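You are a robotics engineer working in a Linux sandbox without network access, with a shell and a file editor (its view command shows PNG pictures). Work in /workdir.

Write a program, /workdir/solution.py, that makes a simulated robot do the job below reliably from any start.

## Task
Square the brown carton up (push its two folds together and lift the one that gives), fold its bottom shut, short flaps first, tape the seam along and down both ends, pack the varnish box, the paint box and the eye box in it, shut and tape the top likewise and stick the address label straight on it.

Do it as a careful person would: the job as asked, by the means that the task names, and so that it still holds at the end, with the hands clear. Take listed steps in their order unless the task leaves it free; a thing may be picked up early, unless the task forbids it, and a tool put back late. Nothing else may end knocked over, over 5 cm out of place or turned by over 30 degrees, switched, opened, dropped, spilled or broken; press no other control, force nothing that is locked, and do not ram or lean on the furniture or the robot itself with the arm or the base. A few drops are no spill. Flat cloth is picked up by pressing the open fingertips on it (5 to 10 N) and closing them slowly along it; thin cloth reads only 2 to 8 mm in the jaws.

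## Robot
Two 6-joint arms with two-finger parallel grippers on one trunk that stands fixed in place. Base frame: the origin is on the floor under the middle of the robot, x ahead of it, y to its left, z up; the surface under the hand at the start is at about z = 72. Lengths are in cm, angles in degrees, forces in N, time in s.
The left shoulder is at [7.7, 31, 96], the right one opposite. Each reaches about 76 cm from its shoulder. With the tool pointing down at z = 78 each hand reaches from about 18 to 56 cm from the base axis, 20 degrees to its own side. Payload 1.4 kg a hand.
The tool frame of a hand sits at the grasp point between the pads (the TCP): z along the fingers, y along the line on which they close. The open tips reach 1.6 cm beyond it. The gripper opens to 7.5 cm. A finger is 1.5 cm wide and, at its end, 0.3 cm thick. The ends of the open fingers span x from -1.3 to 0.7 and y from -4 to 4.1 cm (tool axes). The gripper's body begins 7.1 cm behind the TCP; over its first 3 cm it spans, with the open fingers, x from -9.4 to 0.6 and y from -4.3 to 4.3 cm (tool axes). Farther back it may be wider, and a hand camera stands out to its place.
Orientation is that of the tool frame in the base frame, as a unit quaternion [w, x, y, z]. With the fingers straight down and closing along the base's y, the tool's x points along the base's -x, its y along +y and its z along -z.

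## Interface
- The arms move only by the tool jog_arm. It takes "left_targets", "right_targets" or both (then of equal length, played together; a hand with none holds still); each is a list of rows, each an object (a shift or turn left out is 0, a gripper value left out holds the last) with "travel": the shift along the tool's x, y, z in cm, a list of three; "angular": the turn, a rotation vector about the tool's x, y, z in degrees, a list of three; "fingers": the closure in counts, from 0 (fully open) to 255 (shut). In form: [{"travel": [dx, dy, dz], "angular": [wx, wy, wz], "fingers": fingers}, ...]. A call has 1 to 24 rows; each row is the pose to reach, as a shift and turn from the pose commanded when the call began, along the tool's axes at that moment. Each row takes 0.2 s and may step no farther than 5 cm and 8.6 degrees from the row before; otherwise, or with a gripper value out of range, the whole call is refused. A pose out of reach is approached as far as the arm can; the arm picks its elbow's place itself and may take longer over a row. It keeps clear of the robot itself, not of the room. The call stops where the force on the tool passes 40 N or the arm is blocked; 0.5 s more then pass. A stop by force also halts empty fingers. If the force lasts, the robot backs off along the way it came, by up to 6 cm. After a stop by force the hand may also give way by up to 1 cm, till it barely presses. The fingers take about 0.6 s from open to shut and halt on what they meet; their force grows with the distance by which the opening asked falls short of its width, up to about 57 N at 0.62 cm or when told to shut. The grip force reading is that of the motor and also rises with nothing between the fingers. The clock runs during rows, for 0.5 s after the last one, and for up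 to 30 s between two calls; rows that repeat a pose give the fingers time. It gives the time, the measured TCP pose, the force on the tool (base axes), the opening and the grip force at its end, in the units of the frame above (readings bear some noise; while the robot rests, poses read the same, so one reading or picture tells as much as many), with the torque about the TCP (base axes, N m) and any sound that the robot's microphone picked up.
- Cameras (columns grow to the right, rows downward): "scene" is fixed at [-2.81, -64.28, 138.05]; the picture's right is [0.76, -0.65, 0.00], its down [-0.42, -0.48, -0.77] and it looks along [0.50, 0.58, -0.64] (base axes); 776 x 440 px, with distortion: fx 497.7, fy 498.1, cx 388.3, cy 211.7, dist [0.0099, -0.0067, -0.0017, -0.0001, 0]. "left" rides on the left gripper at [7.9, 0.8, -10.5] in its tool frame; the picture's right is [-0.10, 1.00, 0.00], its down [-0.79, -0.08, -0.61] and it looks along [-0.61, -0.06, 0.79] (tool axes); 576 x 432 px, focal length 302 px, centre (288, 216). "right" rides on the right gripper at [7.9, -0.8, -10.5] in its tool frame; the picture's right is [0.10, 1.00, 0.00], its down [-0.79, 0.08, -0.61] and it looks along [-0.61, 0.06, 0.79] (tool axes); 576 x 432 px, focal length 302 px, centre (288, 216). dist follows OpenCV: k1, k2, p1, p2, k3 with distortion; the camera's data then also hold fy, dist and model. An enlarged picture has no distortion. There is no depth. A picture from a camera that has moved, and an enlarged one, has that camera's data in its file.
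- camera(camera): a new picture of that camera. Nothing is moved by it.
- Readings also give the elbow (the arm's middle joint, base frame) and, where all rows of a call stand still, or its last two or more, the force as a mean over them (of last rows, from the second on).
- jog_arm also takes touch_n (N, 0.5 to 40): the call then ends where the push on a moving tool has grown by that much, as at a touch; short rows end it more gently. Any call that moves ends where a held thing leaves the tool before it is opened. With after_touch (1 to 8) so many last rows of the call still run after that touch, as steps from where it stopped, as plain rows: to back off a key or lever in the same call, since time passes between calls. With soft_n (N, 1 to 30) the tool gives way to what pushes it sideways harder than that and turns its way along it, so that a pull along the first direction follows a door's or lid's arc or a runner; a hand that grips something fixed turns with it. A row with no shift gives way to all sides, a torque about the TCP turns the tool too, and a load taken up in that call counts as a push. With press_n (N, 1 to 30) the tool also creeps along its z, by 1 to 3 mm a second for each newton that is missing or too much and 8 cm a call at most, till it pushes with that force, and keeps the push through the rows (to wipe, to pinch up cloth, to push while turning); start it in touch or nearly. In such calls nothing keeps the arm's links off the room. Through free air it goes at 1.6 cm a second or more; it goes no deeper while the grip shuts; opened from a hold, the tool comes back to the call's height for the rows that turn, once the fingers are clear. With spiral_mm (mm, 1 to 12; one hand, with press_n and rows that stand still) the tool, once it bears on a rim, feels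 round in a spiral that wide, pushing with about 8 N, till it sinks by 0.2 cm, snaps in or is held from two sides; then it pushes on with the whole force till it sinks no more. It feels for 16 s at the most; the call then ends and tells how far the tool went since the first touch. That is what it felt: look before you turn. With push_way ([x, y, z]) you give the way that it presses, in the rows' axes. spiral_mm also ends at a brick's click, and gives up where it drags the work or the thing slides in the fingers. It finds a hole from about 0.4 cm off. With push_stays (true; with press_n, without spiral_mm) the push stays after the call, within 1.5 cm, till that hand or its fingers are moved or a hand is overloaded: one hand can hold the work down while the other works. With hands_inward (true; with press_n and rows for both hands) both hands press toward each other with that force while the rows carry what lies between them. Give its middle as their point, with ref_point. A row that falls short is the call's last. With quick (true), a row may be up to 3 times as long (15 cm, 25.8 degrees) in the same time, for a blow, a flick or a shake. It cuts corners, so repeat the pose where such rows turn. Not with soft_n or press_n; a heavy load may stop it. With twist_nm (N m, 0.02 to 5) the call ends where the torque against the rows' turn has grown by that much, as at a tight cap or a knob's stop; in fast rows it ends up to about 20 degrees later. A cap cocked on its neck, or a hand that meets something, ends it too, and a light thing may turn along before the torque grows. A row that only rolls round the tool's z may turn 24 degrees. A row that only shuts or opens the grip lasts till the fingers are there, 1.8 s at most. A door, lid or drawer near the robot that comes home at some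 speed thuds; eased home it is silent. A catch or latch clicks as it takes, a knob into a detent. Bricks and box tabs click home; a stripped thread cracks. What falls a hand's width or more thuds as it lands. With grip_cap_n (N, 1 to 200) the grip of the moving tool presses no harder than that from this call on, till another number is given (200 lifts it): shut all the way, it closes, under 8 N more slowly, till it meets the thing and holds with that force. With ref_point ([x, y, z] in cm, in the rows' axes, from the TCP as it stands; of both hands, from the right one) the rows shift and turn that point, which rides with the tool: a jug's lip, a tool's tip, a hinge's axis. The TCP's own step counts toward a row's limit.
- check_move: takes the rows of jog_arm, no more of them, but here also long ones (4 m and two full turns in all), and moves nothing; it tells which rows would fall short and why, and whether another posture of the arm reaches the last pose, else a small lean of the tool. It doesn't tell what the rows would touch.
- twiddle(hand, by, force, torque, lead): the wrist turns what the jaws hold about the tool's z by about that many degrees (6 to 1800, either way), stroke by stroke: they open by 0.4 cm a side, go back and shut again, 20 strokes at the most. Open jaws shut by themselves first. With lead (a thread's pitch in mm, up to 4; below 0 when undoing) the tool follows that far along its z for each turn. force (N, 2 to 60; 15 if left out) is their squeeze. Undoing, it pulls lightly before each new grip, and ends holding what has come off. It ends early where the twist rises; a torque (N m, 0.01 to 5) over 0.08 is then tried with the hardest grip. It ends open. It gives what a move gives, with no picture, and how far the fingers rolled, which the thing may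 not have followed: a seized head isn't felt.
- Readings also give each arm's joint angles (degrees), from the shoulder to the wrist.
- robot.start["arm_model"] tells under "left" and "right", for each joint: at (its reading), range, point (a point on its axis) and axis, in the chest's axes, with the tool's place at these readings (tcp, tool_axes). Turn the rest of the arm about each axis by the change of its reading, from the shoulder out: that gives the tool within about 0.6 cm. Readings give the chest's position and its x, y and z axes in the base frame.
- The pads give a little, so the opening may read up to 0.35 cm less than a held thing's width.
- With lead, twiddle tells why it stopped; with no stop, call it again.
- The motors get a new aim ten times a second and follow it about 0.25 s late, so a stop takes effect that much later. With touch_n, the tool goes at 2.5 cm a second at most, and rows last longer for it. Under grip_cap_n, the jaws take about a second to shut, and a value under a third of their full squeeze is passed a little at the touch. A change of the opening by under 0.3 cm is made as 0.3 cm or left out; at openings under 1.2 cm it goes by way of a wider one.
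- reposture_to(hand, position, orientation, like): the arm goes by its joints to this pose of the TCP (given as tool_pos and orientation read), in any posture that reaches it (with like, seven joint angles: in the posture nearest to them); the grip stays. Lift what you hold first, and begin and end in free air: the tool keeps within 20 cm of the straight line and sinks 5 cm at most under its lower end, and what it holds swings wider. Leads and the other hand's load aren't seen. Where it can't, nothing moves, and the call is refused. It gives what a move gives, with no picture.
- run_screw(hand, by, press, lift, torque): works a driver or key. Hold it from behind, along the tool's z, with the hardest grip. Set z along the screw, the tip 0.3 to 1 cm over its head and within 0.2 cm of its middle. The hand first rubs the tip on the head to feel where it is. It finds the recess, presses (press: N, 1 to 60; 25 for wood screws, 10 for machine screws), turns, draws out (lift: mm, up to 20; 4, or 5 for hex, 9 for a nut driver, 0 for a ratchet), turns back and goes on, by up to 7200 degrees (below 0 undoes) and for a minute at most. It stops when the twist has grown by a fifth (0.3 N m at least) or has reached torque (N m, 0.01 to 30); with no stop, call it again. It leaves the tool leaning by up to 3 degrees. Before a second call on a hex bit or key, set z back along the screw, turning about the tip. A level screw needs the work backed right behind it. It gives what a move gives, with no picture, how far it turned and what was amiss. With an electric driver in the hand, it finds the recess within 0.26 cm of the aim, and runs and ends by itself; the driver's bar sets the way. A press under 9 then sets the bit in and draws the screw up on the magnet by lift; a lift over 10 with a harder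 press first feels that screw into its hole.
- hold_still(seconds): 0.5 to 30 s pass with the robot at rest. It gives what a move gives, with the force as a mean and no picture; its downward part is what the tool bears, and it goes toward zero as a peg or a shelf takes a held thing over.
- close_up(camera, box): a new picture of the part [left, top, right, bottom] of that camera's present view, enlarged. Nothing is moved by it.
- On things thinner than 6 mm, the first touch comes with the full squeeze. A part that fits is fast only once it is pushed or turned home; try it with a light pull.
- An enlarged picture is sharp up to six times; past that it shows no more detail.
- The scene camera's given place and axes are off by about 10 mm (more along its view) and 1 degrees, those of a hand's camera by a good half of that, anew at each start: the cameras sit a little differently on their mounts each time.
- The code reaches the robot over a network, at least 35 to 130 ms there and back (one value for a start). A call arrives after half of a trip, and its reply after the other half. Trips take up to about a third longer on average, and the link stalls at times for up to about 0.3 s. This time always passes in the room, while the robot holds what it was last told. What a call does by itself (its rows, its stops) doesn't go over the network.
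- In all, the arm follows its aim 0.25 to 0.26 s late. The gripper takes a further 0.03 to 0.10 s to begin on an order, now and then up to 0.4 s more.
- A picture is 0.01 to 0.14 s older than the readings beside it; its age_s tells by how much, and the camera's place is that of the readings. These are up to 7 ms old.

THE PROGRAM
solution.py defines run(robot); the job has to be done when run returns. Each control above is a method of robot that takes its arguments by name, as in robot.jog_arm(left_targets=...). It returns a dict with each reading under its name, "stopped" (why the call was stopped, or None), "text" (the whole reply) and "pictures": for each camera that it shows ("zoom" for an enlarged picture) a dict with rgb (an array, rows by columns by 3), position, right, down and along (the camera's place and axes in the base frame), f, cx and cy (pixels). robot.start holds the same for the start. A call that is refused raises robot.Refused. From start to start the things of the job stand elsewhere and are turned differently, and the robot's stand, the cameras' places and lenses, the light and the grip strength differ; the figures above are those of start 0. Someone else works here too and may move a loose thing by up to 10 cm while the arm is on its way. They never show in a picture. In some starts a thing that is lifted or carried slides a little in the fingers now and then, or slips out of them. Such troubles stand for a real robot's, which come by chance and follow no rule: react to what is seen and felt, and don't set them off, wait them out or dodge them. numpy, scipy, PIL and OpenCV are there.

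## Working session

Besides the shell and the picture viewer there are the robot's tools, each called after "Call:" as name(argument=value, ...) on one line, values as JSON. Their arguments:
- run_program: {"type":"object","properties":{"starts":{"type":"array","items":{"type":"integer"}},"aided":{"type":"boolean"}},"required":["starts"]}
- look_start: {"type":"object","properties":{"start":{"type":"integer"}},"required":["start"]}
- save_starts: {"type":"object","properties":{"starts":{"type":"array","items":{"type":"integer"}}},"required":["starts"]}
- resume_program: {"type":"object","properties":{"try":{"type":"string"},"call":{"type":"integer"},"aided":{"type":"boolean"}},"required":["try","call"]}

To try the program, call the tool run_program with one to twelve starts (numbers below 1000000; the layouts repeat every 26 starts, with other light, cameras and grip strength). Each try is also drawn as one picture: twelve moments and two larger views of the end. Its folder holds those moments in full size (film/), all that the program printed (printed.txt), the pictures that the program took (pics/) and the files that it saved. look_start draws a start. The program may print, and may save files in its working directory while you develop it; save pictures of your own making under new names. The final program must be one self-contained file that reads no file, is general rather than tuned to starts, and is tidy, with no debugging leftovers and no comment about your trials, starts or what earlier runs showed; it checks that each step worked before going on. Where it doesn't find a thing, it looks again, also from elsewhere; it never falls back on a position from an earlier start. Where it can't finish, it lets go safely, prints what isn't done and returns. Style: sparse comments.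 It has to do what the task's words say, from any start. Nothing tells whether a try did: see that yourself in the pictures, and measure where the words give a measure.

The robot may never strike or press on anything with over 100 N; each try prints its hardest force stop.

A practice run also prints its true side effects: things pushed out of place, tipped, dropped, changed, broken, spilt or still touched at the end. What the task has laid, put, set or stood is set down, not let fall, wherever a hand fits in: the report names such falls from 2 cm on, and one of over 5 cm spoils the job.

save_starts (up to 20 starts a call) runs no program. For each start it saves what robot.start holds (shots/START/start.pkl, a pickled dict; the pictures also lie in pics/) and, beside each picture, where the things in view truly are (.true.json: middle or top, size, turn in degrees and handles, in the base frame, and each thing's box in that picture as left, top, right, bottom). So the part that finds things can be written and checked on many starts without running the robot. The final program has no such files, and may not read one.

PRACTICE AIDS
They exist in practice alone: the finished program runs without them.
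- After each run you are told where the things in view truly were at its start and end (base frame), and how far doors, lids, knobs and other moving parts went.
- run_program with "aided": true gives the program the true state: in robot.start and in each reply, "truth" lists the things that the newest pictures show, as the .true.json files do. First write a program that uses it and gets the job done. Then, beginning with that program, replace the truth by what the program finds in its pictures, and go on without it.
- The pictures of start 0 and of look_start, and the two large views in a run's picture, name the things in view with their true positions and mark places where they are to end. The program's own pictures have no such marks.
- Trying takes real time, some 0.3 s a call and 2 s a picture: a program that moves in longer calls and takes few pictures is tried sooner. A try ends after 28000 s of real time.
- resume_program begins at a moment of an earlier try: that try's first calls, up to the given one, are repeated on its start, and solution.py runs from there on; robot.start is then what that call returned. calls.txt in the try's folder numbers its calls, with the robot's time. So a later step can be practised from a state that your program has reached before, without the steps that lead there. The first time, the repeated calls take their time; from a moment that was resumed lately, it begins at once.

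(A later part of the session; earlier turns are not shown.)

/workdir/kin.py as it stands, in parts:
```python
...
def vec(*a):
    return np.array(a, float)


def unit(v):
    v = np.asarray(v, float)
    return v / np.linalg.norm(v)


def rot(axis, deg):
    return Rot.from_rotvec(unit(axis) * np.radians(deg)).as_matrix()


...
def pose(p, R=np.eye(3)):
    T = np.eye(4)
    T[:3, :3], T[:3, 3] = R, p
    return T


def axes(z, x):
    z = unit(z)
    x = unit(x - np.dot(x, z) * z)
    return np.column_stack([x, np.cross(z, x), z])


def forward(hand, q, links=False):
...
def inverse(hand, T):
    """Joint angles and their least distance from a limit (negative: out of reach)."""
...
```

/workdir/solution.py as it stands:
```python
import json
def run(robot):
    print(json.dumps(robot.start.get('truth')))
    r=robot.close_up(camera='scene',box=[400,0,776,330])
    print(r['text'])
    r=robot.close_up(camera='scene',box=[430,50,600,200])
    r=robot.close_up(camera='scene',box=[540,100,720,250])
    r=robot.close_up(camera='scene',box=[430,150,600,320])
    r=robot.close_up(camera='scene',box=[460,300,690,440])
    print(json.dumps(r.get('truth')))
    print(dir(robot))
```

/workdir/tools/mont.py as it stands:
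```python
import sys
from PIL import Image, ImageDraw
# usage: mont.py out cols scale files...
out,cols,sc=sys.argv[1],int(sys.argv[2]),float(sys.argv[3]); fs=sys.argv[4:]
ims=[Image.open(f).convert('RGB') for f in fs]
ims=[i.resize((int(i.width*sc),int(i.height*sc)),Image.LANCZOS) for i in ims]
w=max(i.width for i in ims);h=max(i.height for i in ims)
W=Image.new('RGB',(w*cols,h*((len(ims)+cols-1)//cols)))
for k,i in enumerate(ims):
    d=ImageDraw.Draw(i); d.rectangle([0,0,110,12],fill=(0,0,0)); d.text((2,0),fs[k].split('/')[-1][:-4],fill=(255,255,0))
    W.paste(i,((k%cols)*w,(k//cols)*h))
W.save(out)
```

```bash
cd /workdir; cat > lib.py <<'E'
import pickle, json
np.set_printoptions(precision=2, suppress=True, linewidth=160)
HANDS = ('left', 'right')


def read_pose(r, hand):
    return pose(r[hand + '_tool_pos'], Rot.from_quat(r[hand + '_orientation'], scalar_first=True).as_matrix())


def gap_between(A, B):
    return np.linalg.norm(A[:3, 3] - B[:3, 3]), np.degrees(Rot.from_matrix(A[:3, :3].T @ B[:3, :3]).magnitude())


def blend(A, B, t):
    w = Rot.from_matrix(A[:3, :3].T @ B[:3, :3]).as_rotvec()
    return pose(A[:3, 3] + t * (B[:3, 3] - A[:3, 3]), A[:3, :3] @ Rot.from_rotvec(w * t).as_matrix())


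def shifted(T, d):
    return pose(T[:3, 3] + d, T[:3, :3])


def down(yaw=0.0):
    return rot(Z, yaw) @ np.diag([-1.0, 1, -1])


class Rig:
    def __init__(s, robot):
        s.robot, s.r, s.n, s.log = robot, robot.start, 0, []
        s.cmd = {h: read_pose(s.r, h) for h in HANDS}
        s.mem = {}
        if STATE:
            st = pickle.loads(bytes.fromhex(STATE))
            s.cmd, s.n, s.mem = st['cmd'], st['n'], st['mem']
        s.truth = s.r.get('truth')

    def call(s, name, **k):
        r = getattr(s.robot, name)(**k)
        s.n += 1
        if 'left_tool_pos' in r and 'right_tool_pos' in r:
            s.r = r
        if r.get('truth'):
            s.truth = r['truth']
        s.last = r
        return r

    def note(s):
        r = {k: v for k, v in s.last.items() if k != 'pictures'}
        pics = {c: {k: v for k, v in p.items() if k != 'rgb'} for c, p in s.last.get('pictures', {}).items()}
        with open('log.pkl', 'ab') as f:
            pickle.dump(dict(n=s.n, cmd=s.cmd, mem=s.mem, r=r, pics=pics, state={k: v for k, v in s.r.items() if k != 'pictures'}), f)

    def at(s, h):
        return read_pose(s.r, h)

    def q(s, h):
        return np.array(s.r[h + '_joint angles'])[[0, 1, 3, 4, 5, 6]]

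    def pic(s, cam, box=None):
        r = s.call('camera', camera=cam) if box is None else s.call('close_up', camera=cam, box=box)
        s.note()
        return r['pictures'][cam if box is None else 'zoom']

    def play(s, paths, fingers={}, **opt):
        n = max(len(p) for p in paths.values())
        for i in range(0, n, 24):
            k = {}
            for h, p in paths.items():
                p = (list(p) + [p[-1]] * n)[:n][i:i + 24]
                C, rows = s.cmd[h], []
                for T in p:
                    D = np.linalg.inv(C) @ T
                    row = dict(travel=D[:3, 3].tolist(), angular=Rot.from_matrix(D[:3, :3]).as_rotvec(degrees=True).tolist())
                    if h in fingers:
                        row['fingers'] = fingers[h]
                    rows.append(row)
                k[h + '_targets'] = rows
                s.cmd[h] = p[-1]
            r = s.call('jog_arm', **k, **opt)
            if r['stopped']:
                print('STOP', s.n, r['stopped'])
                for h in paths:
                    s.cmd[h] = s.at(h)
            s.note()
            if r['stopped']:
                return r['stopped']

    def go(s, left=None, right=None, step=3.0, turn=7.0, fingers={}, rest=0, **opt):
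        goal = {h: T for h, T in zip(HANDS, (left, right)) if T is not None}
        n = 1
        for h, T in goal.items():
            d, a = gap_between(s.cmd[h], T)
            n = max(n, int(np.ceil(d / step)), int(np.ceil(a / turn)))
            if inverse(h, T)[1] < 0:
                print('REACH', h, *inverse(h, T))
        return s.play({h: [blend(s.cmd[h], T, (i + 1) / n) for i in range(n)] + [T] * rest for h, T in goal.items()}, fingers, **opt)

    def swing(s, left=None, right=None, fingers={}):
        goal = {h: T for h, T in zip(HANDS, (left, right)) if T is not None}
        qs = {h: (inverse(h, s.cmd[h])[0], inverse(h, T)[0]) for h, T in goal.items()}
        for h, T in goal.items():
            if inverse(h, T)[1] < 0:
                print('REACH', h, *inverse(h, T))
        n = 1
        while True:
            P = {h: [forward(h, a + (b - a) * i / n) for i in range(n + 1)] for h, (a, b) in qs.items()}
            if all(np.all(np.array(gap_between(p[i], p[i + 1])) < (4, 7.5)) for p in P.values() for i in range(n)):
                return s.play({h: p[1:] for h, p in P.items()}, fingers)
            n += 1

    def grip(s, h, counts, rows=4, **opt):
        return s.play({h: [s.cmd[h]] * rows}, {h: counts}, **opt)

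    def show(s, tag='', hands=HANDS):
        for h in hands:
            T = s.at(h)
            e = Rot.from_matrix(T[:3, :3] @ s.cmd[h][:3, :3].T).as_rotvec(degrees=True)
            print(s.n, tag, h[0], T[:3, 3], 'err', T[:3, 3] - s.cmd[h][:3, 3], e.round(1), 'F', s.r[h + '_contact_force'], 'gap', s.r[h + '_finger_gap'])

    def things(s):
        return {t['name'].replace('brown carton ', ''): t for t in s.truth}
E
cat > tools/b.py <<'E'
import sys,pickle,glob
# usage: b.py exp.py [try call]
st=''
if len(sys.argv)>2:
    d=glob.glob(f'/workdir/runs/{sys.argv[2]}*')[0]
    f=open(d+'/log.pkl','rb');best=None
    while True:
        try: e=pickle.load(f)
        except EOFError: break
        if e['n']==int(sys.argv[3]): best=e
    st=pickle.dumps(dict(cmd=best['cmd'],n=best['n'],mem=best['mem'])).hex()
src=open('/workdir/kin.py').read()+f"\nSTATE='{st}'\n"+open('/workdir/lib.py').read()
for p in sys.argv[1].split(','): src+='\n'+open('/workdir/'+p).read()
open('/workdir/solution.py','w').write(src)
compile(src,'s','exec')
E
cat > exp/e1.py <<'E'
def lookpose(h, cam, tgt, up):
    # tool pose with the camera at cam looking at tgt
    s = 1 if h == 'left' else -1
    al = unit([-0.61, -0.06 * s, 0.79]); dn = unit([-0.79, -0.08 * s, -0.61]); 
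    Rc = axes(al, np.cross(dn, al))
    a = unit(np.array(tgt, float) - cam); Rw = axes(a, np.cross(np.array(up, float), a))
    R = Rw @ Rc.T
    return pose(np.array(cam) - R @ vec(7.9, 0.8 * s, -10.5), R)

def run(robot):
    g = Rig(robot)
    g.go(right=pose([33, -40, 100], down()), left=pose([28, 20, 100], down()))
    print(g.r['text']); print(g.r.keys(), g.r.get('pictures', {}).keys())
    g.show()
    g.pic('right')
    print([t for t in g.truth if 'carton' not in t['name']])
    g.go(right=pose([33, -60, 100], down()))
    g.pic('right')
    print([t for t in g.truth if 'carton' not in t['name']])
    g.go(right=pose([40, -60, 90], down()))
    g.pic('right')
    print([t for t in g.truth if 'carton' not in t['name']])
    g.pic('right', [144, 0, 432, 216])
    g.go(right=pose([35, -60, 90], rot(Y, 30) @ down()))
    g.pic('right')
    g.go(right=pose([42, -52, 84], down(-80)))
    g.pic('right')
    g.go(right=pose([42, -60, 90], down(0)))
    g.go(right=pose([40, -68, 84], down(60)))
    g.pic('right')
    g.go(right=pose([35, -60, 100], down(0)))
    g.go(right=pose([42, -27, 100], rot(Y, -5) @ down(0)))
    g.pic('right')
    g.show()
E
python3 tools/b.py exp/e1.py
```

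```text
(no output)
```

Call:
run_program(starts=[25], aided=true)

```text
start 25: the program ran to its end; ended at 21 s after 17 calls; force stops 0; side effects: none; picture: runs/004_start25/film.png
truly, at the start (base frame, cm): brown carton middle [38.8, -19.5, 72.2], turned -90.0 degrees; varnish box middle [27.7, -1.8, 74.1], turned -62.0 degrees; brown carton inside top [34.3, -19.5, 79.8], turned -90.0 degrees; paint box middle [38.4, -1.2, 73.6], turned -148.0 degrees; eye box middle [38.5, 21.2, 73.4], turned 71.0 degrees; address label middle [50.3, 7.0, 79.5], turned -90.0 degrees; brown carton left bottom flap middle [30.3, -16.5, 72.8], turned to 0.0 degrees (shut 90.0, open 0.0); brown carton front bottom flap middle [29.9, -19.5, 72.2], turned to 0.0 degrees (shut 90.0, open 0.0); brown carton left wall middle [38.8, -16.5, 72.8], turned to 2.0 degrees (shut 90.0, open 0.0); brown carton back bottom flap middle [29.9, -34.5, 73.1], turned to 0.0 degrees (shut 90.0, open 0.0); brown carton back wall middle [38.8, -34.5, 73.1], turned to 178.0 degrees (shut 90.0, open 0.0); brown carton left top flap middle [47.3, -16.5, 72.8], turned to 0.0 degrees (shut 90.0, open 0.0); brown carton right bottom flap middle [30.3, -37.5, 72.4], turned to -0.0 degrees (shut 90.0, open 0.0); brown carton front top flap middle [47.7, -19.5, 72.2], turned to 0.0 degrees (shut 90.0, open 0.0); brown carton right wall middle [38.8, -37.5, 72.4], turned to 2.0 degrees (shut 90.0, open 0.0); brown carton back top flap middle [47.7, -34.5, 73.1], turned to 0.0 degrees (shut 90.0, open 0.0)
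truly, at the end (base frame, cm): brown carton middle [38.8, -19.5, 72.2], turned -90.0 degrees; varnish box middle [27.7, -1.8, 74.1], turned -62.0 degrees; brown carton inside top [34.3, -19.5, 79.8], turned -90.0 degrees; paint box middle [38.4, -1.2, 73.6], turned -148.0 degrees; eye box middle [38.5, 21.2, 73.4], turned 71.0 degrees; address label middle [50.3, 7.0, 79.5], turned -90.0 degrees; brown carton left wall middle [38.8, -16.5, 72.8], turned to 2.0 degrees (shut 90.0, open 0.0); brown carton left top flap middle [47.3, -16.5, 72.8], turned to 0.0 degrees (shut 90.0, open 0.0); brown carton front top flap middle [47.7, -19.5, 72.2], turned to 0.0 degrees (shut 90.0, open 0.0); brown carton back wall middle [38.8, -34.5, 73.1], turned to 178.0 degrees (shut 90.0, open 0.0); brown carton left bottom flap middle [30.3, -16.5, 72.8], turned to 0.0 degrees (shut 90.0, open 0.0); brown carton back top flap middle [47.7, -34.5, 73.1], turned to 0.0 degrees (shut 90.0, open 0.0); brown carton front bottom flap middle [29.9, -19.5, 72.2], turned to 0.0 degrees (shut 90.0, open 0.0); brown carton right wall middle [38.8, -37.5, 72.4], turned to 2.0 degrees (shut 90.0, open 0.0); brown carton back bottom flap middle [29.9, -34.5, 73.1], turned to 0.0 degrees (shut 90.0, open 0.0); brown carton right top flap middle [47.3, -37.5, 72.4], turned to -0.0 degrees (shut 90.0, open 0.0)
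truly, parts that move: brown carton left bottom flap turns from 90 (shut) to 0 (open) degrees: 0 at the start, 0 to 0 on the way, 0 at the end; brown carton front bottom flap turns from 90 (shut) to 0 (open) degrees: 0 at the start, 0 to 0 on the way, 0 at the end; brown carton left wall turns from 90 (shut) to 0 (open) degrees: 2 at the start, 2 to 2 on the way, 2 at the end; brown carton back bottom flap turns from 90 (shut) to 0 (open) degrees: 0 at the start, 0 to 0 on the way, 0 at the end; brown carton back wall turns from 90 (shut) to 0 (open) degrees: 178 at the start, 178 to 178 on the way, 178 at the end; brown carton left top flap turns from 90 (shut) to 0 (open) degrees: 0 at the start, 0 to 0 on the way, 0 at the end; brown carton right bottom flap turns from 90 (shut) to 0 (open) degrees: -0 at the start, -0 to -0 on the way, -0 at the end; brown carton front top flap turns from 90 (shut) to 0 (open) degrees: 0 at the start, 0 to 0 on the way, 0 at the end
z': [79.4, 79.6]}, {'name': 'red tape gun', 'centre': [40.2, -59.6, 74.9], 'size': [30.7, 12.5, 5.8], 'yaw': 10.0, 'tilt': 0, 'foot_top_z': [72.0, 77.8], 'handles': [[31.3, -62.9, 74.9]]}]
REACH right [-43.69  41.92  42.41  95.66  90.   -43.69] -7.661219787893927
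[{'name': 'varnish box', 'centre': [27.7, -1.8, 74.1], 'size': [10.5, 4.3, 4.3], 'yaw': -62.0, 'tilt': 0, 'foot_top_z': [72.0, 76.3]}, {'name': 'paint box', 'centre': [38.4, -1.2, 73.6], 'size': [9.0, 5.0, 3.2], 'yaw': -148.0, 'tilt': 0, 'foot_top_z': [72.0, 75.2]}, {'name': 'eye box', 'centre': [38.5, 21.2, 73.4], 'size': [6.2, 4.0, 2.8], 'yaw': 71.0, 'tilt': 0, 'foot_top_z': [72.0, 74.8]}, {'name': 'address label', 'centre': [50.3, 7.0, 79.5], 'size': [7.6, 11.4, 0.0], 'yaw': -90.0, 'tilt': 0, 'foot_top_z': [79.4, 79.6]}, {'name': 'red tape gun', 'centre': [40.2, -59.6, 74.9], 'size': [30.7, 12.5, 5.8], 'yaw': 10.0, 'tilt': 0, 'foot_top_z': [72.0, 77.8], 'handles': [[31.3, -62.9, 74.9]]}, {'name': 'label feeder', 'centre': [52.9, 7.0, 75.7], 'size': [12.0, 11.8, 7.5], 'yaw': -90.0, 'tilt': 0, 'foot_top_z': [72.0, 79.5]}, {'name': 'folded yellow t-shirt', 'centre': [41.5, 54.5, 75.0], 'size': [16.3, 17.8, 2.0], 'yaw': -89.0, 'tilt': 0, 'foot_top_z': [73.8, 76.2]}]
[{'name': 'varnish box', 'centre': [27.7, -1.8, 74.1], 'size': [10.5, 4.3, 4.3], 'yaw': -62.0, 'tilt': 0, 'foot_top_z': [72.0, 76.3]}, {'name': 'paint box', 'centre': [38.4, -1.2, 73.6], 'size': [9.0, 5.0, 3.2], 'yaw': -148.0, 'tilt': 0, 'foot_top_z': [72.0, 75.2]}, {'name': 'eye box', 'centre': [38.5, 21.2, 73.4], 'size': [6.2, 4.0, 2.8], 'yaw': 71.0, 'tilt': 0, 'foot_top_z': [72.0, 74.8]}, {'name': 'address label', 'centre': [50.3, 7.0, 79.5], 'size': [7.6, 11.4, 0.0], 'yaw': -90.0, 'tilt': 0, 'foot_top_z': [79.4, 79.6]}, {'name': 'red tape gun', 'centre': [40.2, -59.6, 74.9], 'size': [30.7, 12.5, 5.8], 'yaw': 10.0, 'tilt': 0, 'foot_top_z': [72.0, 77.8], 'handles': [[31.3, -62.9, 74.9]]}, {'name': 'label feeder', 'centre': [52.9, 7.0, 75.7], 'size': [12.0, 11.8, 7.5], 'yaw': -90.0, 'tilt': 0, 'foot_top_z': [72.0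, 79.5]}]
REACH right [-36.11  76.07  13.76 115.18 107.14 -32.28] -27.177885850898235
REACH right [-36.6   67.09  18.77  94.14  90.   -36.6 ] -6.141808608415175
REACH right [-41.93  50.01  27.73 102.26  90.   -41.93] -14.25865513732279
17  l [27.96 19.78 99.76] err [-0.04 -0.22 -0.24] [0.3 0.5 0.2] F [1.2, -2.0, 1.3] gap 7.49
17  r [ 41.64 -21.9  101.35] err [-0.36  5.1   1.35] [ -0.1 -18.5   0.1] F [-3.5, -1.6, -2.2] gap 7.49
```

```bash
cd /workdir; cat runs/004*/calls.txt; head -30 runs/004*/printed.txt | cut -c1-600; ls runs/004*/pics runs/004*; python3 tools/mont.py /tmp/m.png 3 1 $(ls runs/004*/pics/*.png | grep -v 000_ | tail -9)
```

```text
1 2.0 s jog_arm
2 2.0 s camera
3 3.9 s jog_arm
4 3.9 s camera
5 5.5 s jog_arm
6 5.5 s camera
7 5.5 s close_up
8 6.7 s jog_arm
9 6.7 s camera
10 9.9 s jog_arm
11 9.9 s camera
12 12.9 s jog_arm
13 15.2 s jog_arm
14 15.3 s camera
15 17.8 s jog_arm
16 20.8 s jog_arm
17 20.8 s camera
clock: 2.0
left_tool_pos: [27.96, 19.7, 99.76]
left_orientation: [-0.004, -0.001, 1.0, 0.002]
left_contact_force: [4.1, -3.6, 2.7]
left_moment: [0.02, 0.06, 0.06]
left_finger_gap: 7.49
left_gripper_force: 0.1
left_joint angles: [21.3, 2.9, 0.0, 97.7, 79.9, 90.0, 21.4]
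left_elbow: [9.1, 28.8, 122.41]
right_tool_pos: [33.21, -40.13, 100.0]
right_orientation: [0.003, 0.003, 1.0, -0.006]
right_contact_force: [-2.1, 0.7, -1.8]
right_moment: [-0.09, -0.05, -0.07]
right_finger_gap: 7.49
right_gripper_force: 0.0
right_joint angles: [-17.5, 12.9, 0.0, 85.6, 81.0, 90.6, -17.2]
right_elbow: [13.5, -32.4, 121.69]
left joints allow a turn about the tool's z of: [150.0, -100.0]
right joints allow a turn about the tool's z of: [140.0, -100.0]
chest position: [-0.01, 0.01, 95.99]
chest axes: [[1.0, 0.0, 0.0], [0.0, 1.0, 0.0], [0.0, 0.0, 1.0]]
dict_keys(['stopped', 'text', 'clock', 'left_tool_pos', 'left_orientation', 'left_contact_force', 'left_moment', 'left_finger_gap', 'left_gripper_force', 'left_joint angles', 'left_elbow', 'right_tool_pos', 'right_orientation', 'right_contact_force', 'right_moment', 'right_finger_gap', 'right_gripper_force', 'right_joint angles', 'right_elbow', "left joints allow a turn about the tool's z of", "right joints allow a turn about the tool's z of", 'chest position', 'chest axes', 'truth', 'pictures']) dict_keys([])
1  l [27.96 19.7  99.76] err [-0.04 -0.3  -0.24] [0.2 0.5 0.1] F [4.1, -3.6, 2.7] gap 7.49
1  r [ 33.21 -40.13 100.  ] err [ 0.21 -0.13  0.  ] [-0.7 -0.3 -0.3] F [-2.1, 0.7, -1.8] gap 7.49
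[{'name': 'varnish box', 'centre': [27.7, -1.8, 74.1], 'size': [10.5, 4.3, 4.3], 'yaw': -62.0, 'tilt': 0, 'foot_top_z': [72.0, 76.3]}, {'name': 'paint box', 'centre': [38.4, -1.2, 73.6], 'size': [9.0, 5.0, 3.2], 'yaw': -148.0, 'tilt': 0, 'foot_top_z': [72.0, 75.2]}, {'name': 'eye box', 'centre': [38.5, 21.2, 73.4], 'size': [6.2, 4.0, 2.8], 'yaw': 71.0, 'tilt': 0, 'foot_top_z': [72.0, 74.8]}, {'name': 'address label', 'centre': [50.3, 7.0, 79.5], 'size': [7.6, 11.4, 0.0], 'yaw': -90.0, 'tilt': 0, 'foot_top_z': [79.4, 79.6]}, {'name': 'red tape gun', 'centre': [40.2, -59.6, 74.9], 'size': [30.7,
REACH right [-43.69  41.92  42.41  95.66  90.   -43.69] -7.661219787893927
[{'name': 'varnish box', 'centre': [27.7, -1.8, 74.1], 'size': [10.5, 4.3, 4.3], 'yaw': -62.0, 'tilt': 0, 'foot_top_z': [72.0, 76.3]}, {'name': 'paint box', 'centre': [38.4, -1.2, 73.6], 'size': [9.0, 5.0, 3.2], 'yaw': -148.0, 'tilt': 0, 'foot_top_z': [72.0, 75.2]}, {'name': 'eye box', 'centre': [38.5, 21.2, 73.4], 'size': [6.2, 4.0, 2.8], 'yaw': 71.0, 'tilt': 0, 'foot_top_z': [72.0, 74.8]}, {'name': 'address label', 'centre': [50.3, 7.0, 79.5], 'size': [7.6, 11.4, 0.0], 'yaw': -90.0, 'tilt': 0, 'foot_top_z': [79.4, 79.6]}, {'name': 'red tape gun', 'centre': [40.2, -59.6, 74.9], 'size': [30.7,
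[{'name': 'varnish box', 'centre': [27.7, -1.8, 74.1], 'size': [10.5, 4.3, 4.3], 'yaw': -62.0, 'tilt': 0, 'foot_top_z': [72.0, 76.3]}, {'name': 'paint box', 'centre': [38.4, -1.2, 73.6], 'size': [9.0, 5.0, 3.2], 'yaw': -148.0, 'tilt': 0, 'foot_top_z': [72.0, 75.2]}, {'name': 'eye box', 'centre': [38.5, 21.2, 73.4], 'size': [6.2, 4.0, 2.8], 'yaw': 71.0, 'tilt': 0, 'foot_top_z': [72.0, 74.8]}, {'name': 'address label', 'centre': [50.3, 7.0, 79.5], 'size': [7.6, 11.4, 0.0], 'yaw': -90.0, 'tilt': 0, 'foot_top_z': [79.4, 79.6]}, {'name': 'red tape gun', 'centre': [40.2, -59.6, 74.9], 'size': [30.7,
REACH right [-36.11  76.07  13.76 115.18 107.14 -32.28] -27.177885850898235
REACH right [-36.6   67.09  18.77  94.14  90.   -36.6 ] -6.141808608415175
runs/004_start25:
calls.txt
film
film.png
log.pkl
pics
printed.txt
solution.py

runs/004_start25/pics:
000_left.json
000_left.png
000_right.json
000_right.png
000_scene.json
000_scene.png
002_right.json
002_right.png
004_right.json
004_right.png
007_right.json
007_right.png
008_zoom.json
008_zoom.png
010_right.json
010_right.png
012_right.json
012_right.png
016_right.json
016_right.png
020_right.json
020_right.png
```

View /tmp/m.png

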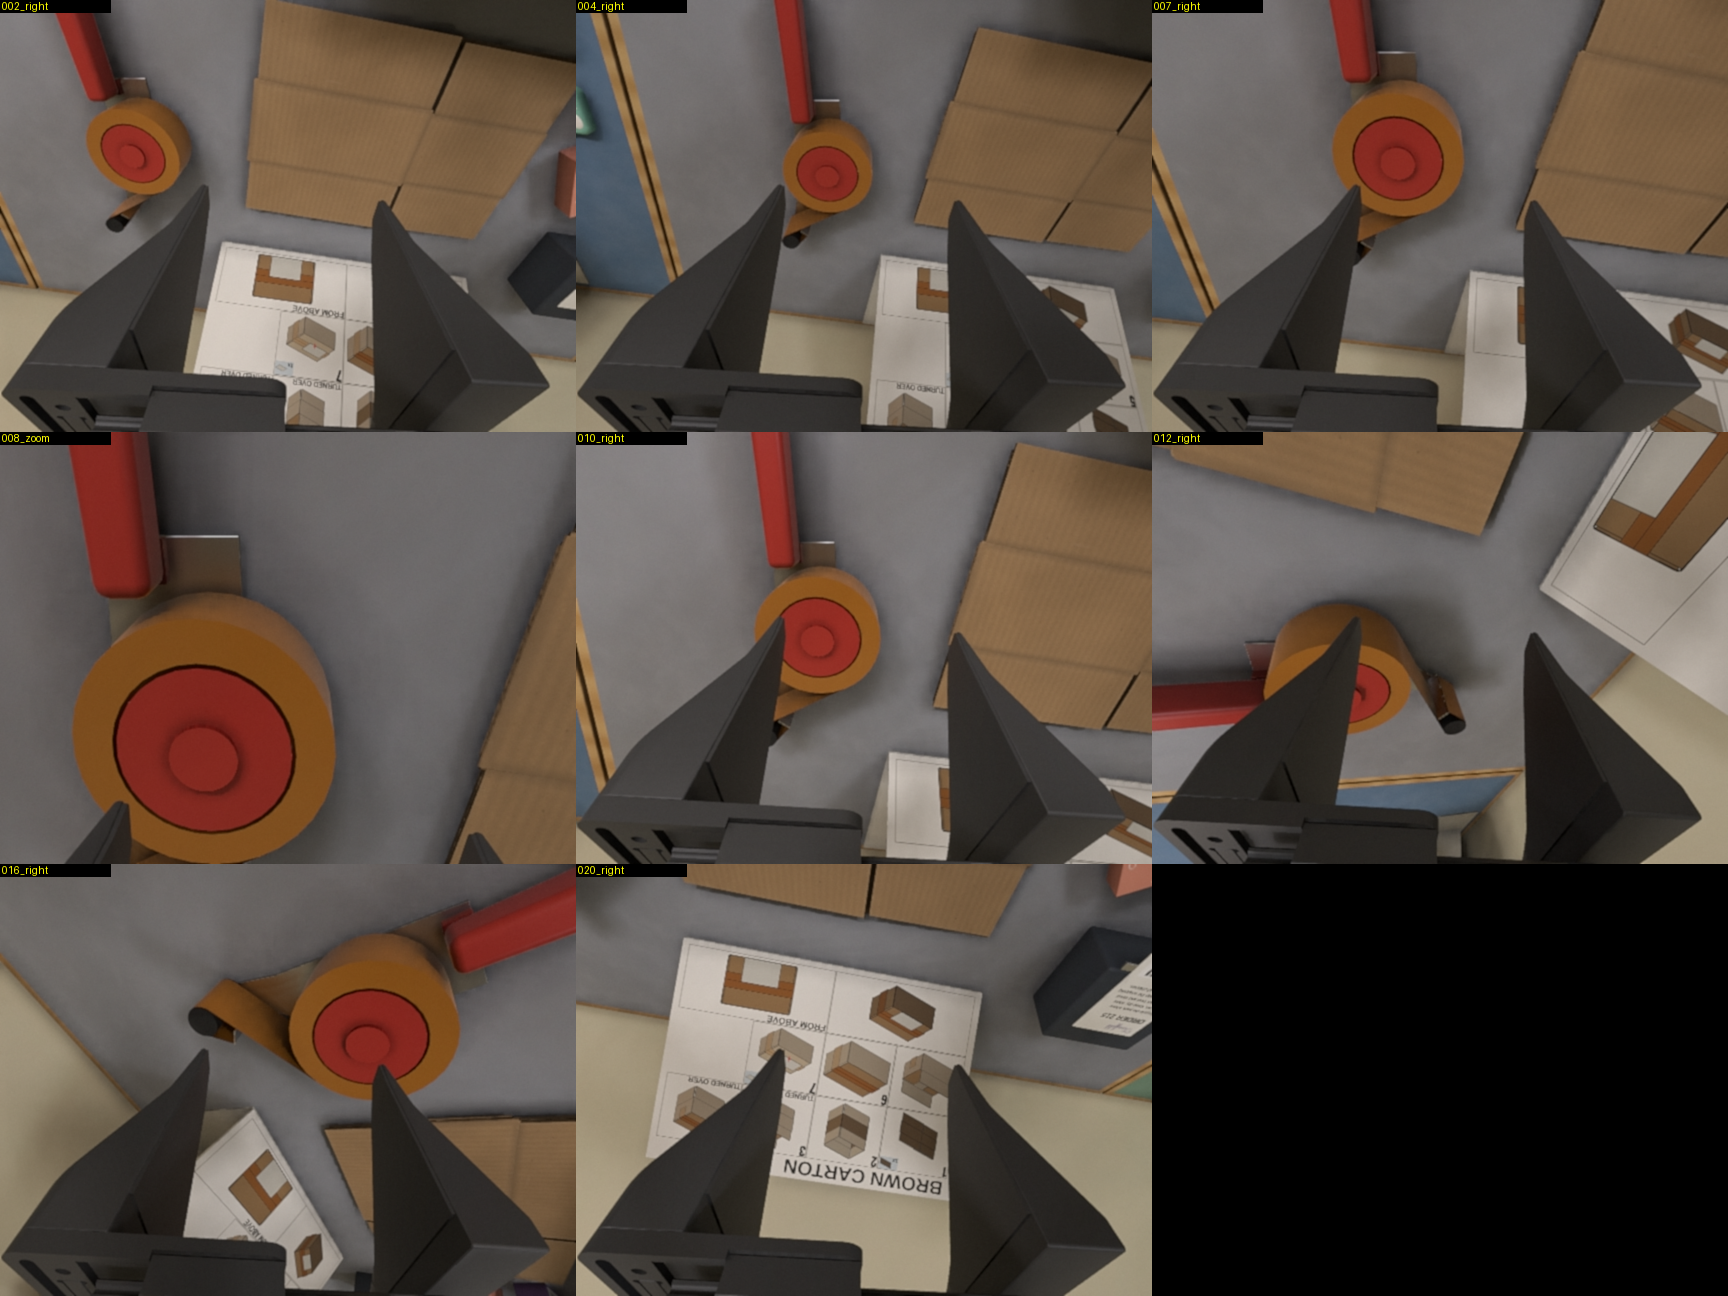

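```bash
cd /workdir; cat >> lib.py <<'E'


def project(p, P):
    d = np.asarray(P, float) - p['position']
    z = d @ p['along']
    return np.stack([p['cx'] + p['f'] * (d @ p['right']) / z, p['cy'] + p['f'] * (d @ p['down']) / z], -1)


def zoom_at(g, cam, P, half):
    p = g.pic(cam)
    u, v = project(p, P)
    H, W = p['rgb'].shape[:2]
    hv = half * H / W
    u, v = np.clip(u, half, W - half), np.clip(v, hv, H - hv)
    return g.pic(cam, [float(u - half), float(v - hv), float(u + half), float(v + hv)])
E
cat > exp/e1.py <<'E'
def run(robot):
    g = Rig(robot)
    g.go(right=pose([33, -40, 95], down()), left=pose([28, 20, 100], down()))
    roller = vec(54.5, -60, 75)
    for T in [pose([48, -48, 88], down(-50)), pose([45, -58, 85], down(-30)),  pose([54, -58, 88], rot(Y,-20)@down(-30)), pose([58, -62, 84], rot(Y,-35)@down(-20)), pose([52, -66, 84], rot(Y,-25)@down(50)),pose([55, -56, 84], rot(Y,-25)@down(-100))]:
        print(inverse('right', T))
        if inverse('right', T)[1] < 1: continue
        g.swing(right=T)
        zoom_at(g, 'right', roller, 70)
    g.swing(right=pose([33, -60, 88], down(0)))
    zoom_at(g, 'right', vec(32,-62,75), 150)
    g.swing(right=pose([30, -60, 83], down(60)))
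    zoom_at(g, 'right', vec(34,-62,75), 150)
    g.swing(right=pose([33, -40, 95], down(0)))
    for T in [pose([42, 7, 86], down(0)), pose([44, 12, 84], down(-60)),pose([44, 7, 90], rot(Y,-30)@down(0))]:
        print(inverse('left', T))
        g.swing(left=T)
        zoom_at(g, 'left', vec(47,7,79), 130)
    print([t for t in g.truth if 'carton' not in t['name']][3:])
E
python3 tools/b.py exp/e1.py
```

```text
(no output)
```

Call:
run_program(starts=[25])

```text
start 25: the program crashed; ended at 28 s after 26 calls; force stops 0; side effects: none; picture: runs/005_start25/film.png
truly, at the start (base frame, cm): brown carton middle [38.8, -19.5, 72.2], turned -90.0 degrees; varnish box middle [27.7, -1.8, 74.1], turned -62.0 degrees; brown carton inside top [34.3, -19.5, 79.8], turned -90.0 degrees; paint box middle [38.4, -1.2, 73.6], turned -148.0 degrees; eye box middle [38.5, 21.2, 73.4], turned 71.0 degrees; address label middle [50.3, 7.0, 79.5], turned -90.0 degrees; brown carton left bottom flap middle [30.3, -16.5, 72.8], turned to 0.0 degrees (shut 90.0, open 0.0); brown carton front bottom flap middle [29.9, -19.5, 72.2], turned to 0.0 degrees (shut 90.0, open 0.0); brown carton left wall middle [38.8, -16.5, 72.8], turned to 2.0 degrees (shut 90.0, open 0.0); brown carton back bottom flap middle [29.9, -34.5, 73.1], turned to 0.0 degrees (shut 90.0, open 0.0); brown carton back wall middle [38.8, -34.5, 73.1], turned to 178.0 degrees (shut 90.0, open 0.0); brown carton left top flap middle [47.3, -16.5, 72.8], turned to 0.0 degrees (shut 90.0, open 0.0); brown carton right bottom flap middle [30.3, -37.5, 72.4], turned to -0.0 degrees (shut 90.0, open 0.0); brown carton front top flap middle [47.7, -19.5, 72.2], turned to 0.0 degrees (shut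 90.0, open 0.0); brown carton right wall middle [38.8, -37.5, 72.4], turned to 2.0 degrees (shut 90.0, open 0.0); brown carton back top flap middle [47.7, -34.5, 73.1], turned to 0.0 degrees (shut 90.0, open 0.0)
truly, at the end (base frame, cm): brown carton middle [38.8, -19.5, 72.2], turned -90.0 degrees; varnish box middle [27.7, -1.8, 74.1], turned -62.0 degrees; brown carton inside top [34.3, -19.5, 79.8], turned -90.0 degrees; paint box middle [38.4, -1.2, 73.6], turned -148.0 degrees; eye box middle [38.5, 21.2, 73.4], turned 71.0 degrees; address label middle [50.3, 7.0, 79.5], turned -90.0 degrees; label feeder middle [52.9, 7.0, 75.7], turned -90.0 degrees; brown carton back bottom flap middle [29.9, -34.5, 73.1], turned to 0.0 degrees (shut 90.0, open 0.0); brown carton right bottom flap middle [30.3, -37.5, 72.4], turned to -0.0 degrees (shut 90.0, open 0.0); brown carton back wall middle [38.8, -34.5, 73.1], turned to 178.0 degrees (shut 90.0, open 0.0); brown carton right wall middle [38.8, -37.5, 72.4], turned to 2.0 degrees (shut 90.0, open 0.0); brown carton right top flap middle [47.3, -37.5, 72.4], turned to -0.0 degrees (shut 90.0, open 0.0); brown carton back top flap middle [47.7, -34.5, 73.1], turned to 0.0 degrees (shut 90.0, open 0.0); red tape gun middle [40.2, -59.6, 74.9], turned 10.0 degrees; brown carton left top flap middle [47.3, -16.5, 72.8], turned to 0.0 degrees (shut 90.0, open 0.0); brown carton left wall middle [38.8, -16.5, 72.8], turned to 2.0 degrees (shut 90.0, open 0.0)
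truly, parts that move: brown carton left bottom flap turns from 90 (shut) to 0 (open) degrees: 0 at the start, 0 to 0 on the way, 0 at the end; brown carton front bottom flap turns from 90 (shut) to 0 (open) degrees: 0 at the start, 0 to 0 on the way, 0 at the end; brown carton left wall turns from 90 (shut) to 0 (open) degrees: 2 at the start, 2 to 2 on the way, 2 at the end; brown carton back bottom flap turns from 90 (shut) to 0 (open) degrees: 0 at the start, 0 to 0 on the way, 0 at the end; brown carton back wall turns from 90 (shut) to 0 (open) degrees: 178 at the start, 178 to 178 on the way, 178 at the end; brown carton left top flap turns from 90 (shut) to 0 (open) degrees: 0 at the start, 0 to 0 on the way, 0 at the end; brown carton right bottom flap turns from 90 (shut) to 0 (open) degrees: -0 at the start, -0 to -0 on the way, -0 at the end; brown carton front top flap turns from 90 (shut) to 0 (open) degrees: 0 at the start, 0 to 0 on the way, 0 at the end
(array([-25.49,  58.63,  39.92,  81.44,  90.  ,  24.51]), np.float64(6.555876684370503))
(array([-35.2 ,  75.5 ,  13.76,  90.74,  90.  ,  -5.2 ]), np.float64(-5.792329600978235))
(array([-33.35,  72.5 ,  13.76,  76.83,  79.16,  -1.73]), np.float64(-15.403280931284144))
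(array([-36.16,  78.47,  13.76,  58.29,  70.22, -10.91]), np.float64(-6.99207381374589))
(array([-38.15,  61.03,  46.31,  52.53,  74.87, -85.45]), np.float64(14.135923656292107))
(array([-36.31,  56.09,  59.22,  44.09,  75.51,  66.34]), np.float64(29.660801834939832))
(array([29.65, 47.75, 64.5 , 67.75, 90.  , 29.65]), np.float64(20.24617813908756))
(array([ 28.48,  46.8 ,  70.82,  62.38,  90.  , -31.52]), np.float64(25.617763876896888))
(array([ 34.48,  24.92,  94.15,  35.48, 106.44,  30.74]), np.float64(52.51963679625656))
Traceback (most recent call last):
  File "solution.py", line 225, in run
    print([t for t in g.truth if 'carton' not in t['name']][3:])
                      ^^^^^^^
TypeError: 'NoneType' object is not iterable
```

```bash
cd /workdir; head -30 runs/005*/printed.txt | cut -c1-200; python3 tools/mont.py /tmp/m.png 3 1 $(ls runs/005*/pics/*zoom.png)
```

```text
(array([-25.49,  58.63,  39.92,  81.44,  90.  ,  24.51]), np.float64(6.555876684370503))
(array([-35.2 ,  75.5 ,  13.76,  90.74,  90.  ,  -5.2 ]), np.float64(-5.792329600978235))
(array([-33.35,  72.5 ,  13.76,  76.83,  79.16,  -1.73]), np.float64(-15.403280931284144))
(array([-36.16,  78.47,  13.76,  58.29,  70.22, -10.91]), np.float64(-6.99207381374589))
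(array([-38.15,  61.03,  46.31,  52.53,  74.87, -85.45]), np.float64(14.135923656292107))
(array([-36.31,  56.09,  59.22,  44.09,  75.51,  66.34]), np.float64(29.660801834939832))
(array([29.65, 47.75, 64.5 , 67.75, 90.  , 29.65]), np.float64(20.24617813908756))
(array([ 28.48,  46.8 ,  70.82,  62.38,  90.  , -31.52]), np.float64(25.617763876896888))
(array([ 34.48,  24.92,  94.15,  35.48, 106.44,  30.74]), np.float64(52.51963679625656))
Traceback (most recent call last):
  File "solution.py", line 225, in run
    print([t for t in g.truth if 'carton' not in t['name']][3:])
                      ^^^^^^^
TypeError: 'NoneType' object is not iterable
```

View /tmp/m.png

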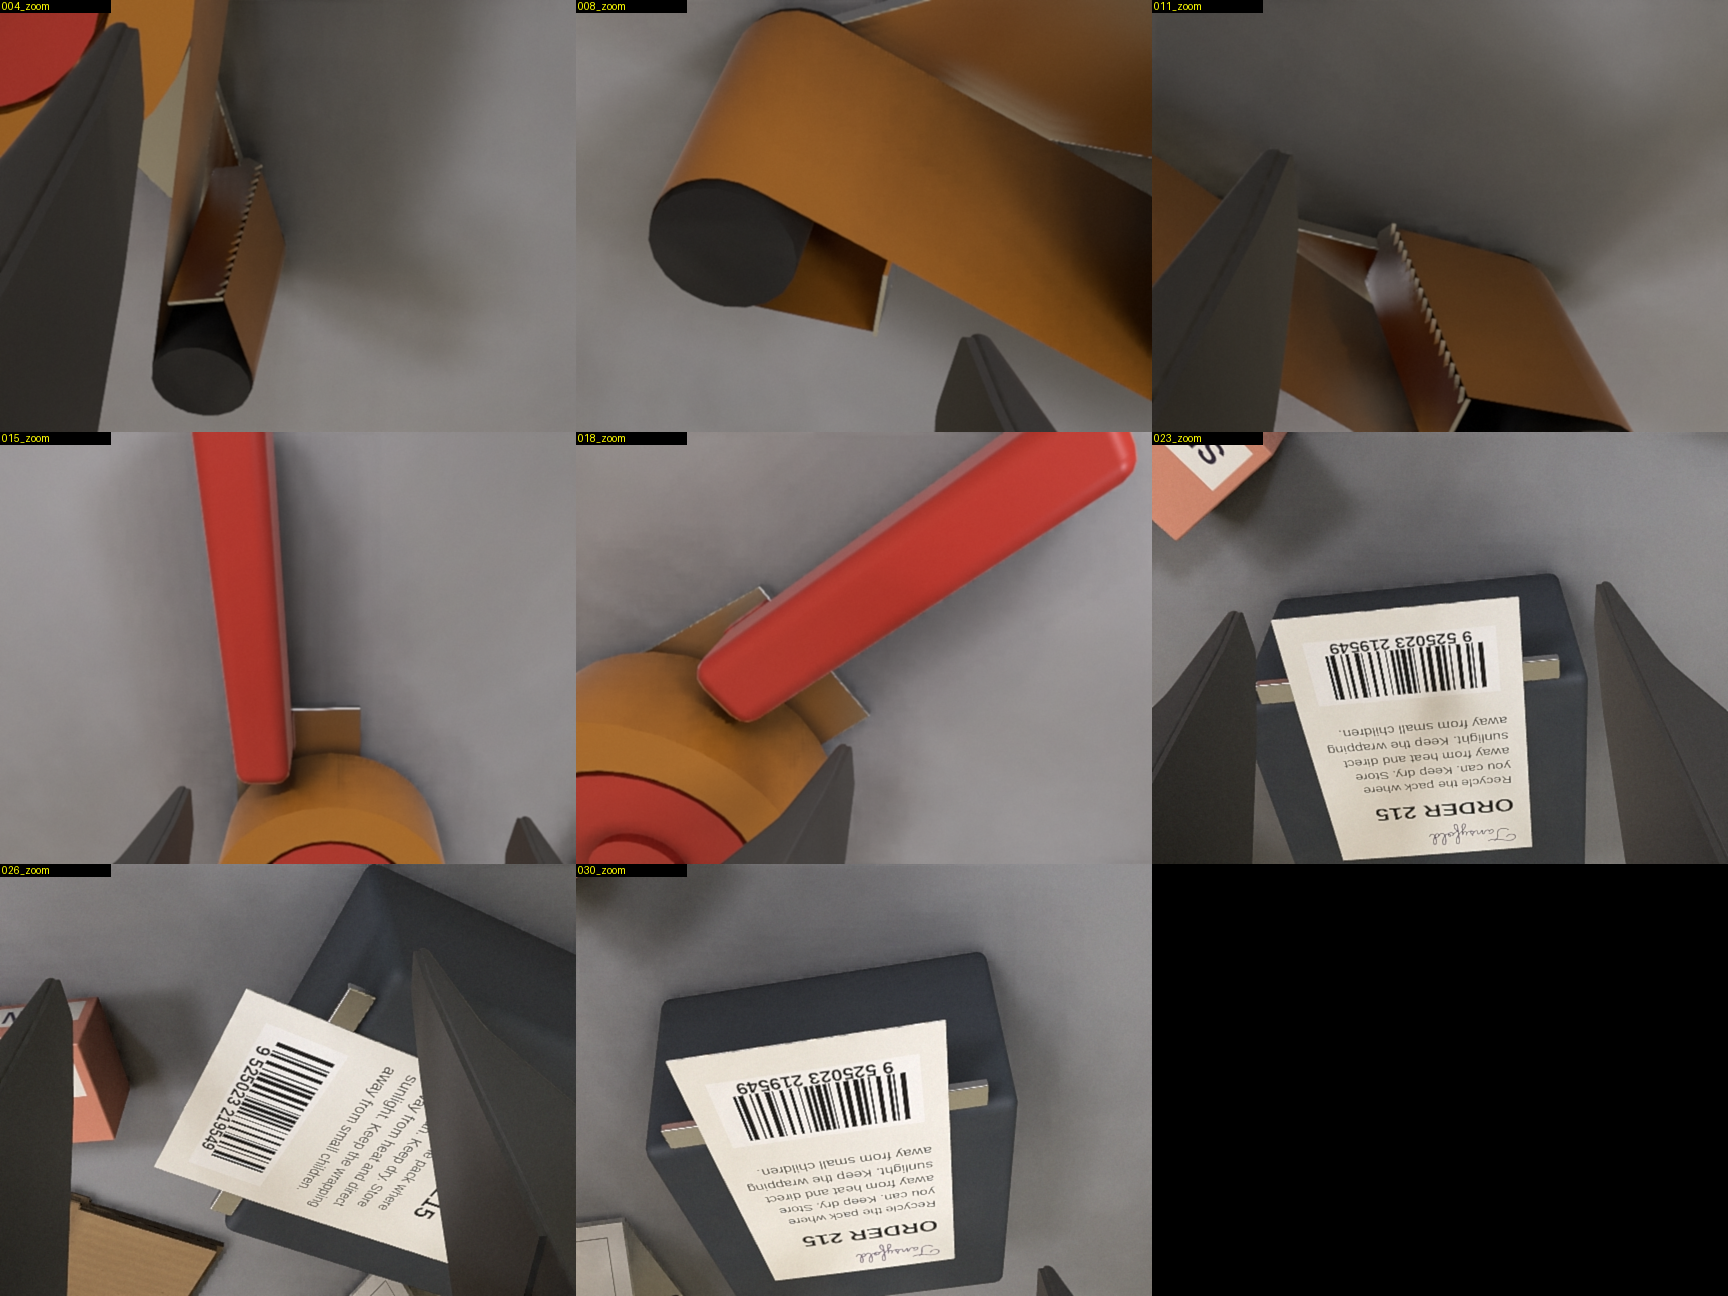

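```bash
cd /workdir; cat > tools/vt.py <<'E'
import json,glob,pickle,sys,numpy as np,cv2
sys.path.insert(0,'/workdir')
from kin import *
np.set_printoptions(precision=2,suppress=True,linewidth=160)
def loadpic(f):
    f=glob.glob(f)[0]
    p={k:(np.array(v) if isinstance(v,list) else v) for k,v in json.load(open(f[:-4]+'.json')).items()}
    p['rgb']=cv2.imread(f)[:,:,::-1].copy(); return p
def proj(p,P):
    d=np.asarray(P,float)-p['position'];z=d@p['along']
    x,y=(d@p['right'])/z,(d@p['down'])/z
    if 'dist' in p:
        k1,k2,p1,p2,k3=p['dist'];r=x*x+y*y;s=1+k1*r+k2*r*r+k3*r**3
        x,y=x*s+2*p1*x*y+p2*(r+2*x*x),y*s+p1*(r+2*y*y)+2*p2*x*y
    return np.stack([p['cx']+p['f']*x,p['cy']+p.get('fy',p['f'])*y],-1)
def ortho(p,O,U,V,w,h,k=20):
    a,b=np.meshgrid((np.arange(int(w*k))/k-w/2),-(np.arange(int(h*k))/k-h/2))
    P=np.asarray(O)+a[...,None]*U+b[...,None]*V
    m=proj(p,P).astype(np.float32)
    im=cv2.remap(p['rgb'],m[...,0],m[...,1],cv2.INTER_LINEAR)
    return im
def grid(im,w,h,k,step=2):
    im=im.copy()
    for a in range(-int(w/2)//step*step+step,int(w/2)+1,step):
        for b in range(-int(h/2)//step*step+step,int(h/2)+1,step):
            cv2.circle(im,(int((a+w/2)*k),int((h/2-b)*k)),2 if a%10==0 or b%10==0 else 1,(0,255,255) if a and b else (0,255,0),-1)
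    return im
def save(f,im): cv2.imwrite(f,im[:,:,::-1])
def log(t):
    f=open(glob.glob(f'/workdir/runs/{t}*')[0]+'/log.pkl','rb');L=[]
    while True:
        try: L.append(pickle.load(f))
        except EOFError: return L
E
python3 - <<'E'
import sys; sys.path.insert(0,'/workdir/tools')
from vt import *
U=rot(Z,10)@X;V=rot(Z,10)@Y
ims=[]
for f in ['runs/004*/pics/004_right.png','runs/004*/pics/016_right.png','runs/003*/pics/005_zoom.png','runs/004*/pics/002_right.png']:
    p=loadpic('/workdir/'+f)
    ims.append(grid(ortho(p,vec(40.2,-59.6,77.3),U,V,38,20,20),38,20,20))
save('/tmp/m.png',np.vstack([np.hstack(ims[:2]),np.hstack(ims[2:])]))
E
```

```text
(no output)
```

View /tmp/m.png

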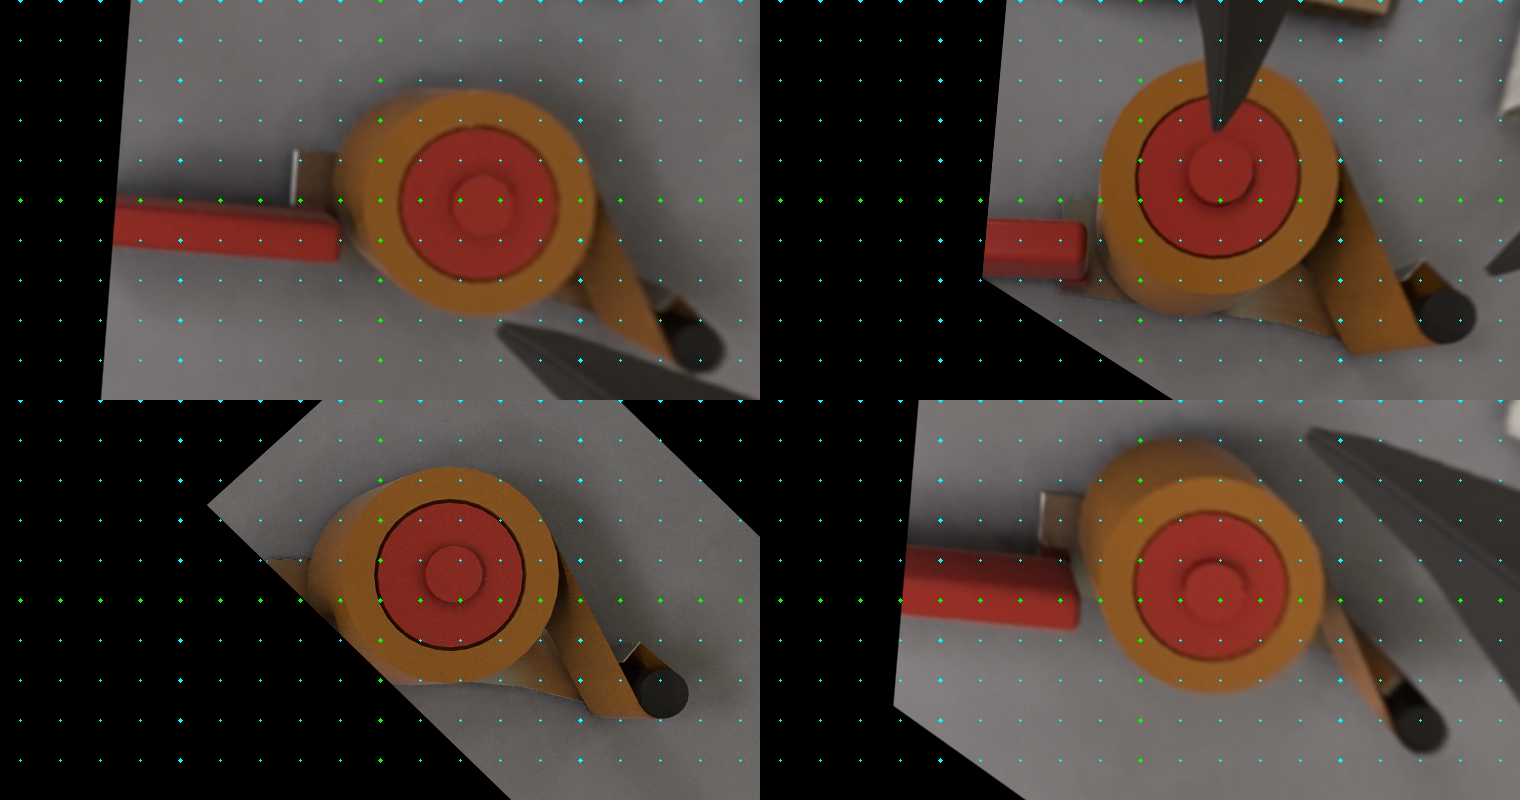

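```bash
cd /workdir; cat >> lib.py <<'E'


def tip(p, R):
    return pose(np.asarray(p, float) - 1.6 * R[:, 2], R)


def flaps(g, tag='', cam='scene', box=None):
    g.pic(cam, box)
    t = g.things()
    c = t.get('brown carton', {})
    print(g.n, tag, 'C', c.get('centre'), c.get('yaw'), c.get('tilt'), {''.join(w[0] for w in n.split()) + ('k' if n.startswith('back') else ''): v['now'] for n, v in t.items() if 'now' in v})
E
cat > exp/e1.py <<'E'
def run(robot):
    g = Rig(robot)
    RL, RR = rot(X, -33) @ down(0), rot(X, 30) @ down(0)
    g.swing(left=tip([38.8, -7.8, 85], RL), right=tip([38.8, -46.5, 85], RR), fingers=dict(left=255, right=255))
    g.go(left=tip([38.8, -7.8, 73.5], RL), right=tip([38.8, -46.5, 73.5], RR), rest=1)
    g.show()
    g.pic('left'); g.pic('right')
    for z in [73, 72.5, 72, 71.5]:
        g.go(left=tip([38.8, -7.8, z], RL), right=tip([38.8, -46.5, z], RR), rest=2)
        g.show(z)
    g.go(left=tip([38.8, -8.8, 71.9], RL), right=tip([38.8, -45, 72], RR), step=0.4, rest=1)
    g.show(); flaps(g)
    g.go(right=tip([38.8, -44, 72], RR), step=0.4, rest=1)
    g.show(); flaps(g)
    for a in [5, 10, 20, 30, 45, 60, 75, 90, 100]:
        r = 14 if a < 40 else 13
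        R = rot(X, min(30 + a, 55)) @ down(0)
        g.go(right=tip([38.8, -30 - r * np.cos(np.radians(a)), 72 + r * np.sin(np.radians(a))], R), step=0.8, turn=3)
        g.show(a); flaps(g)
    g.go(right=shifted(g.cmd['right'], [0, -12, 2]), step=1)
    flaps(g, 'released')
    g.call('hold_still', seconds=10)
    flaps(g, 'later')
E
python3 tools/b.py exp/e1.py
```

```text
(no output)
```

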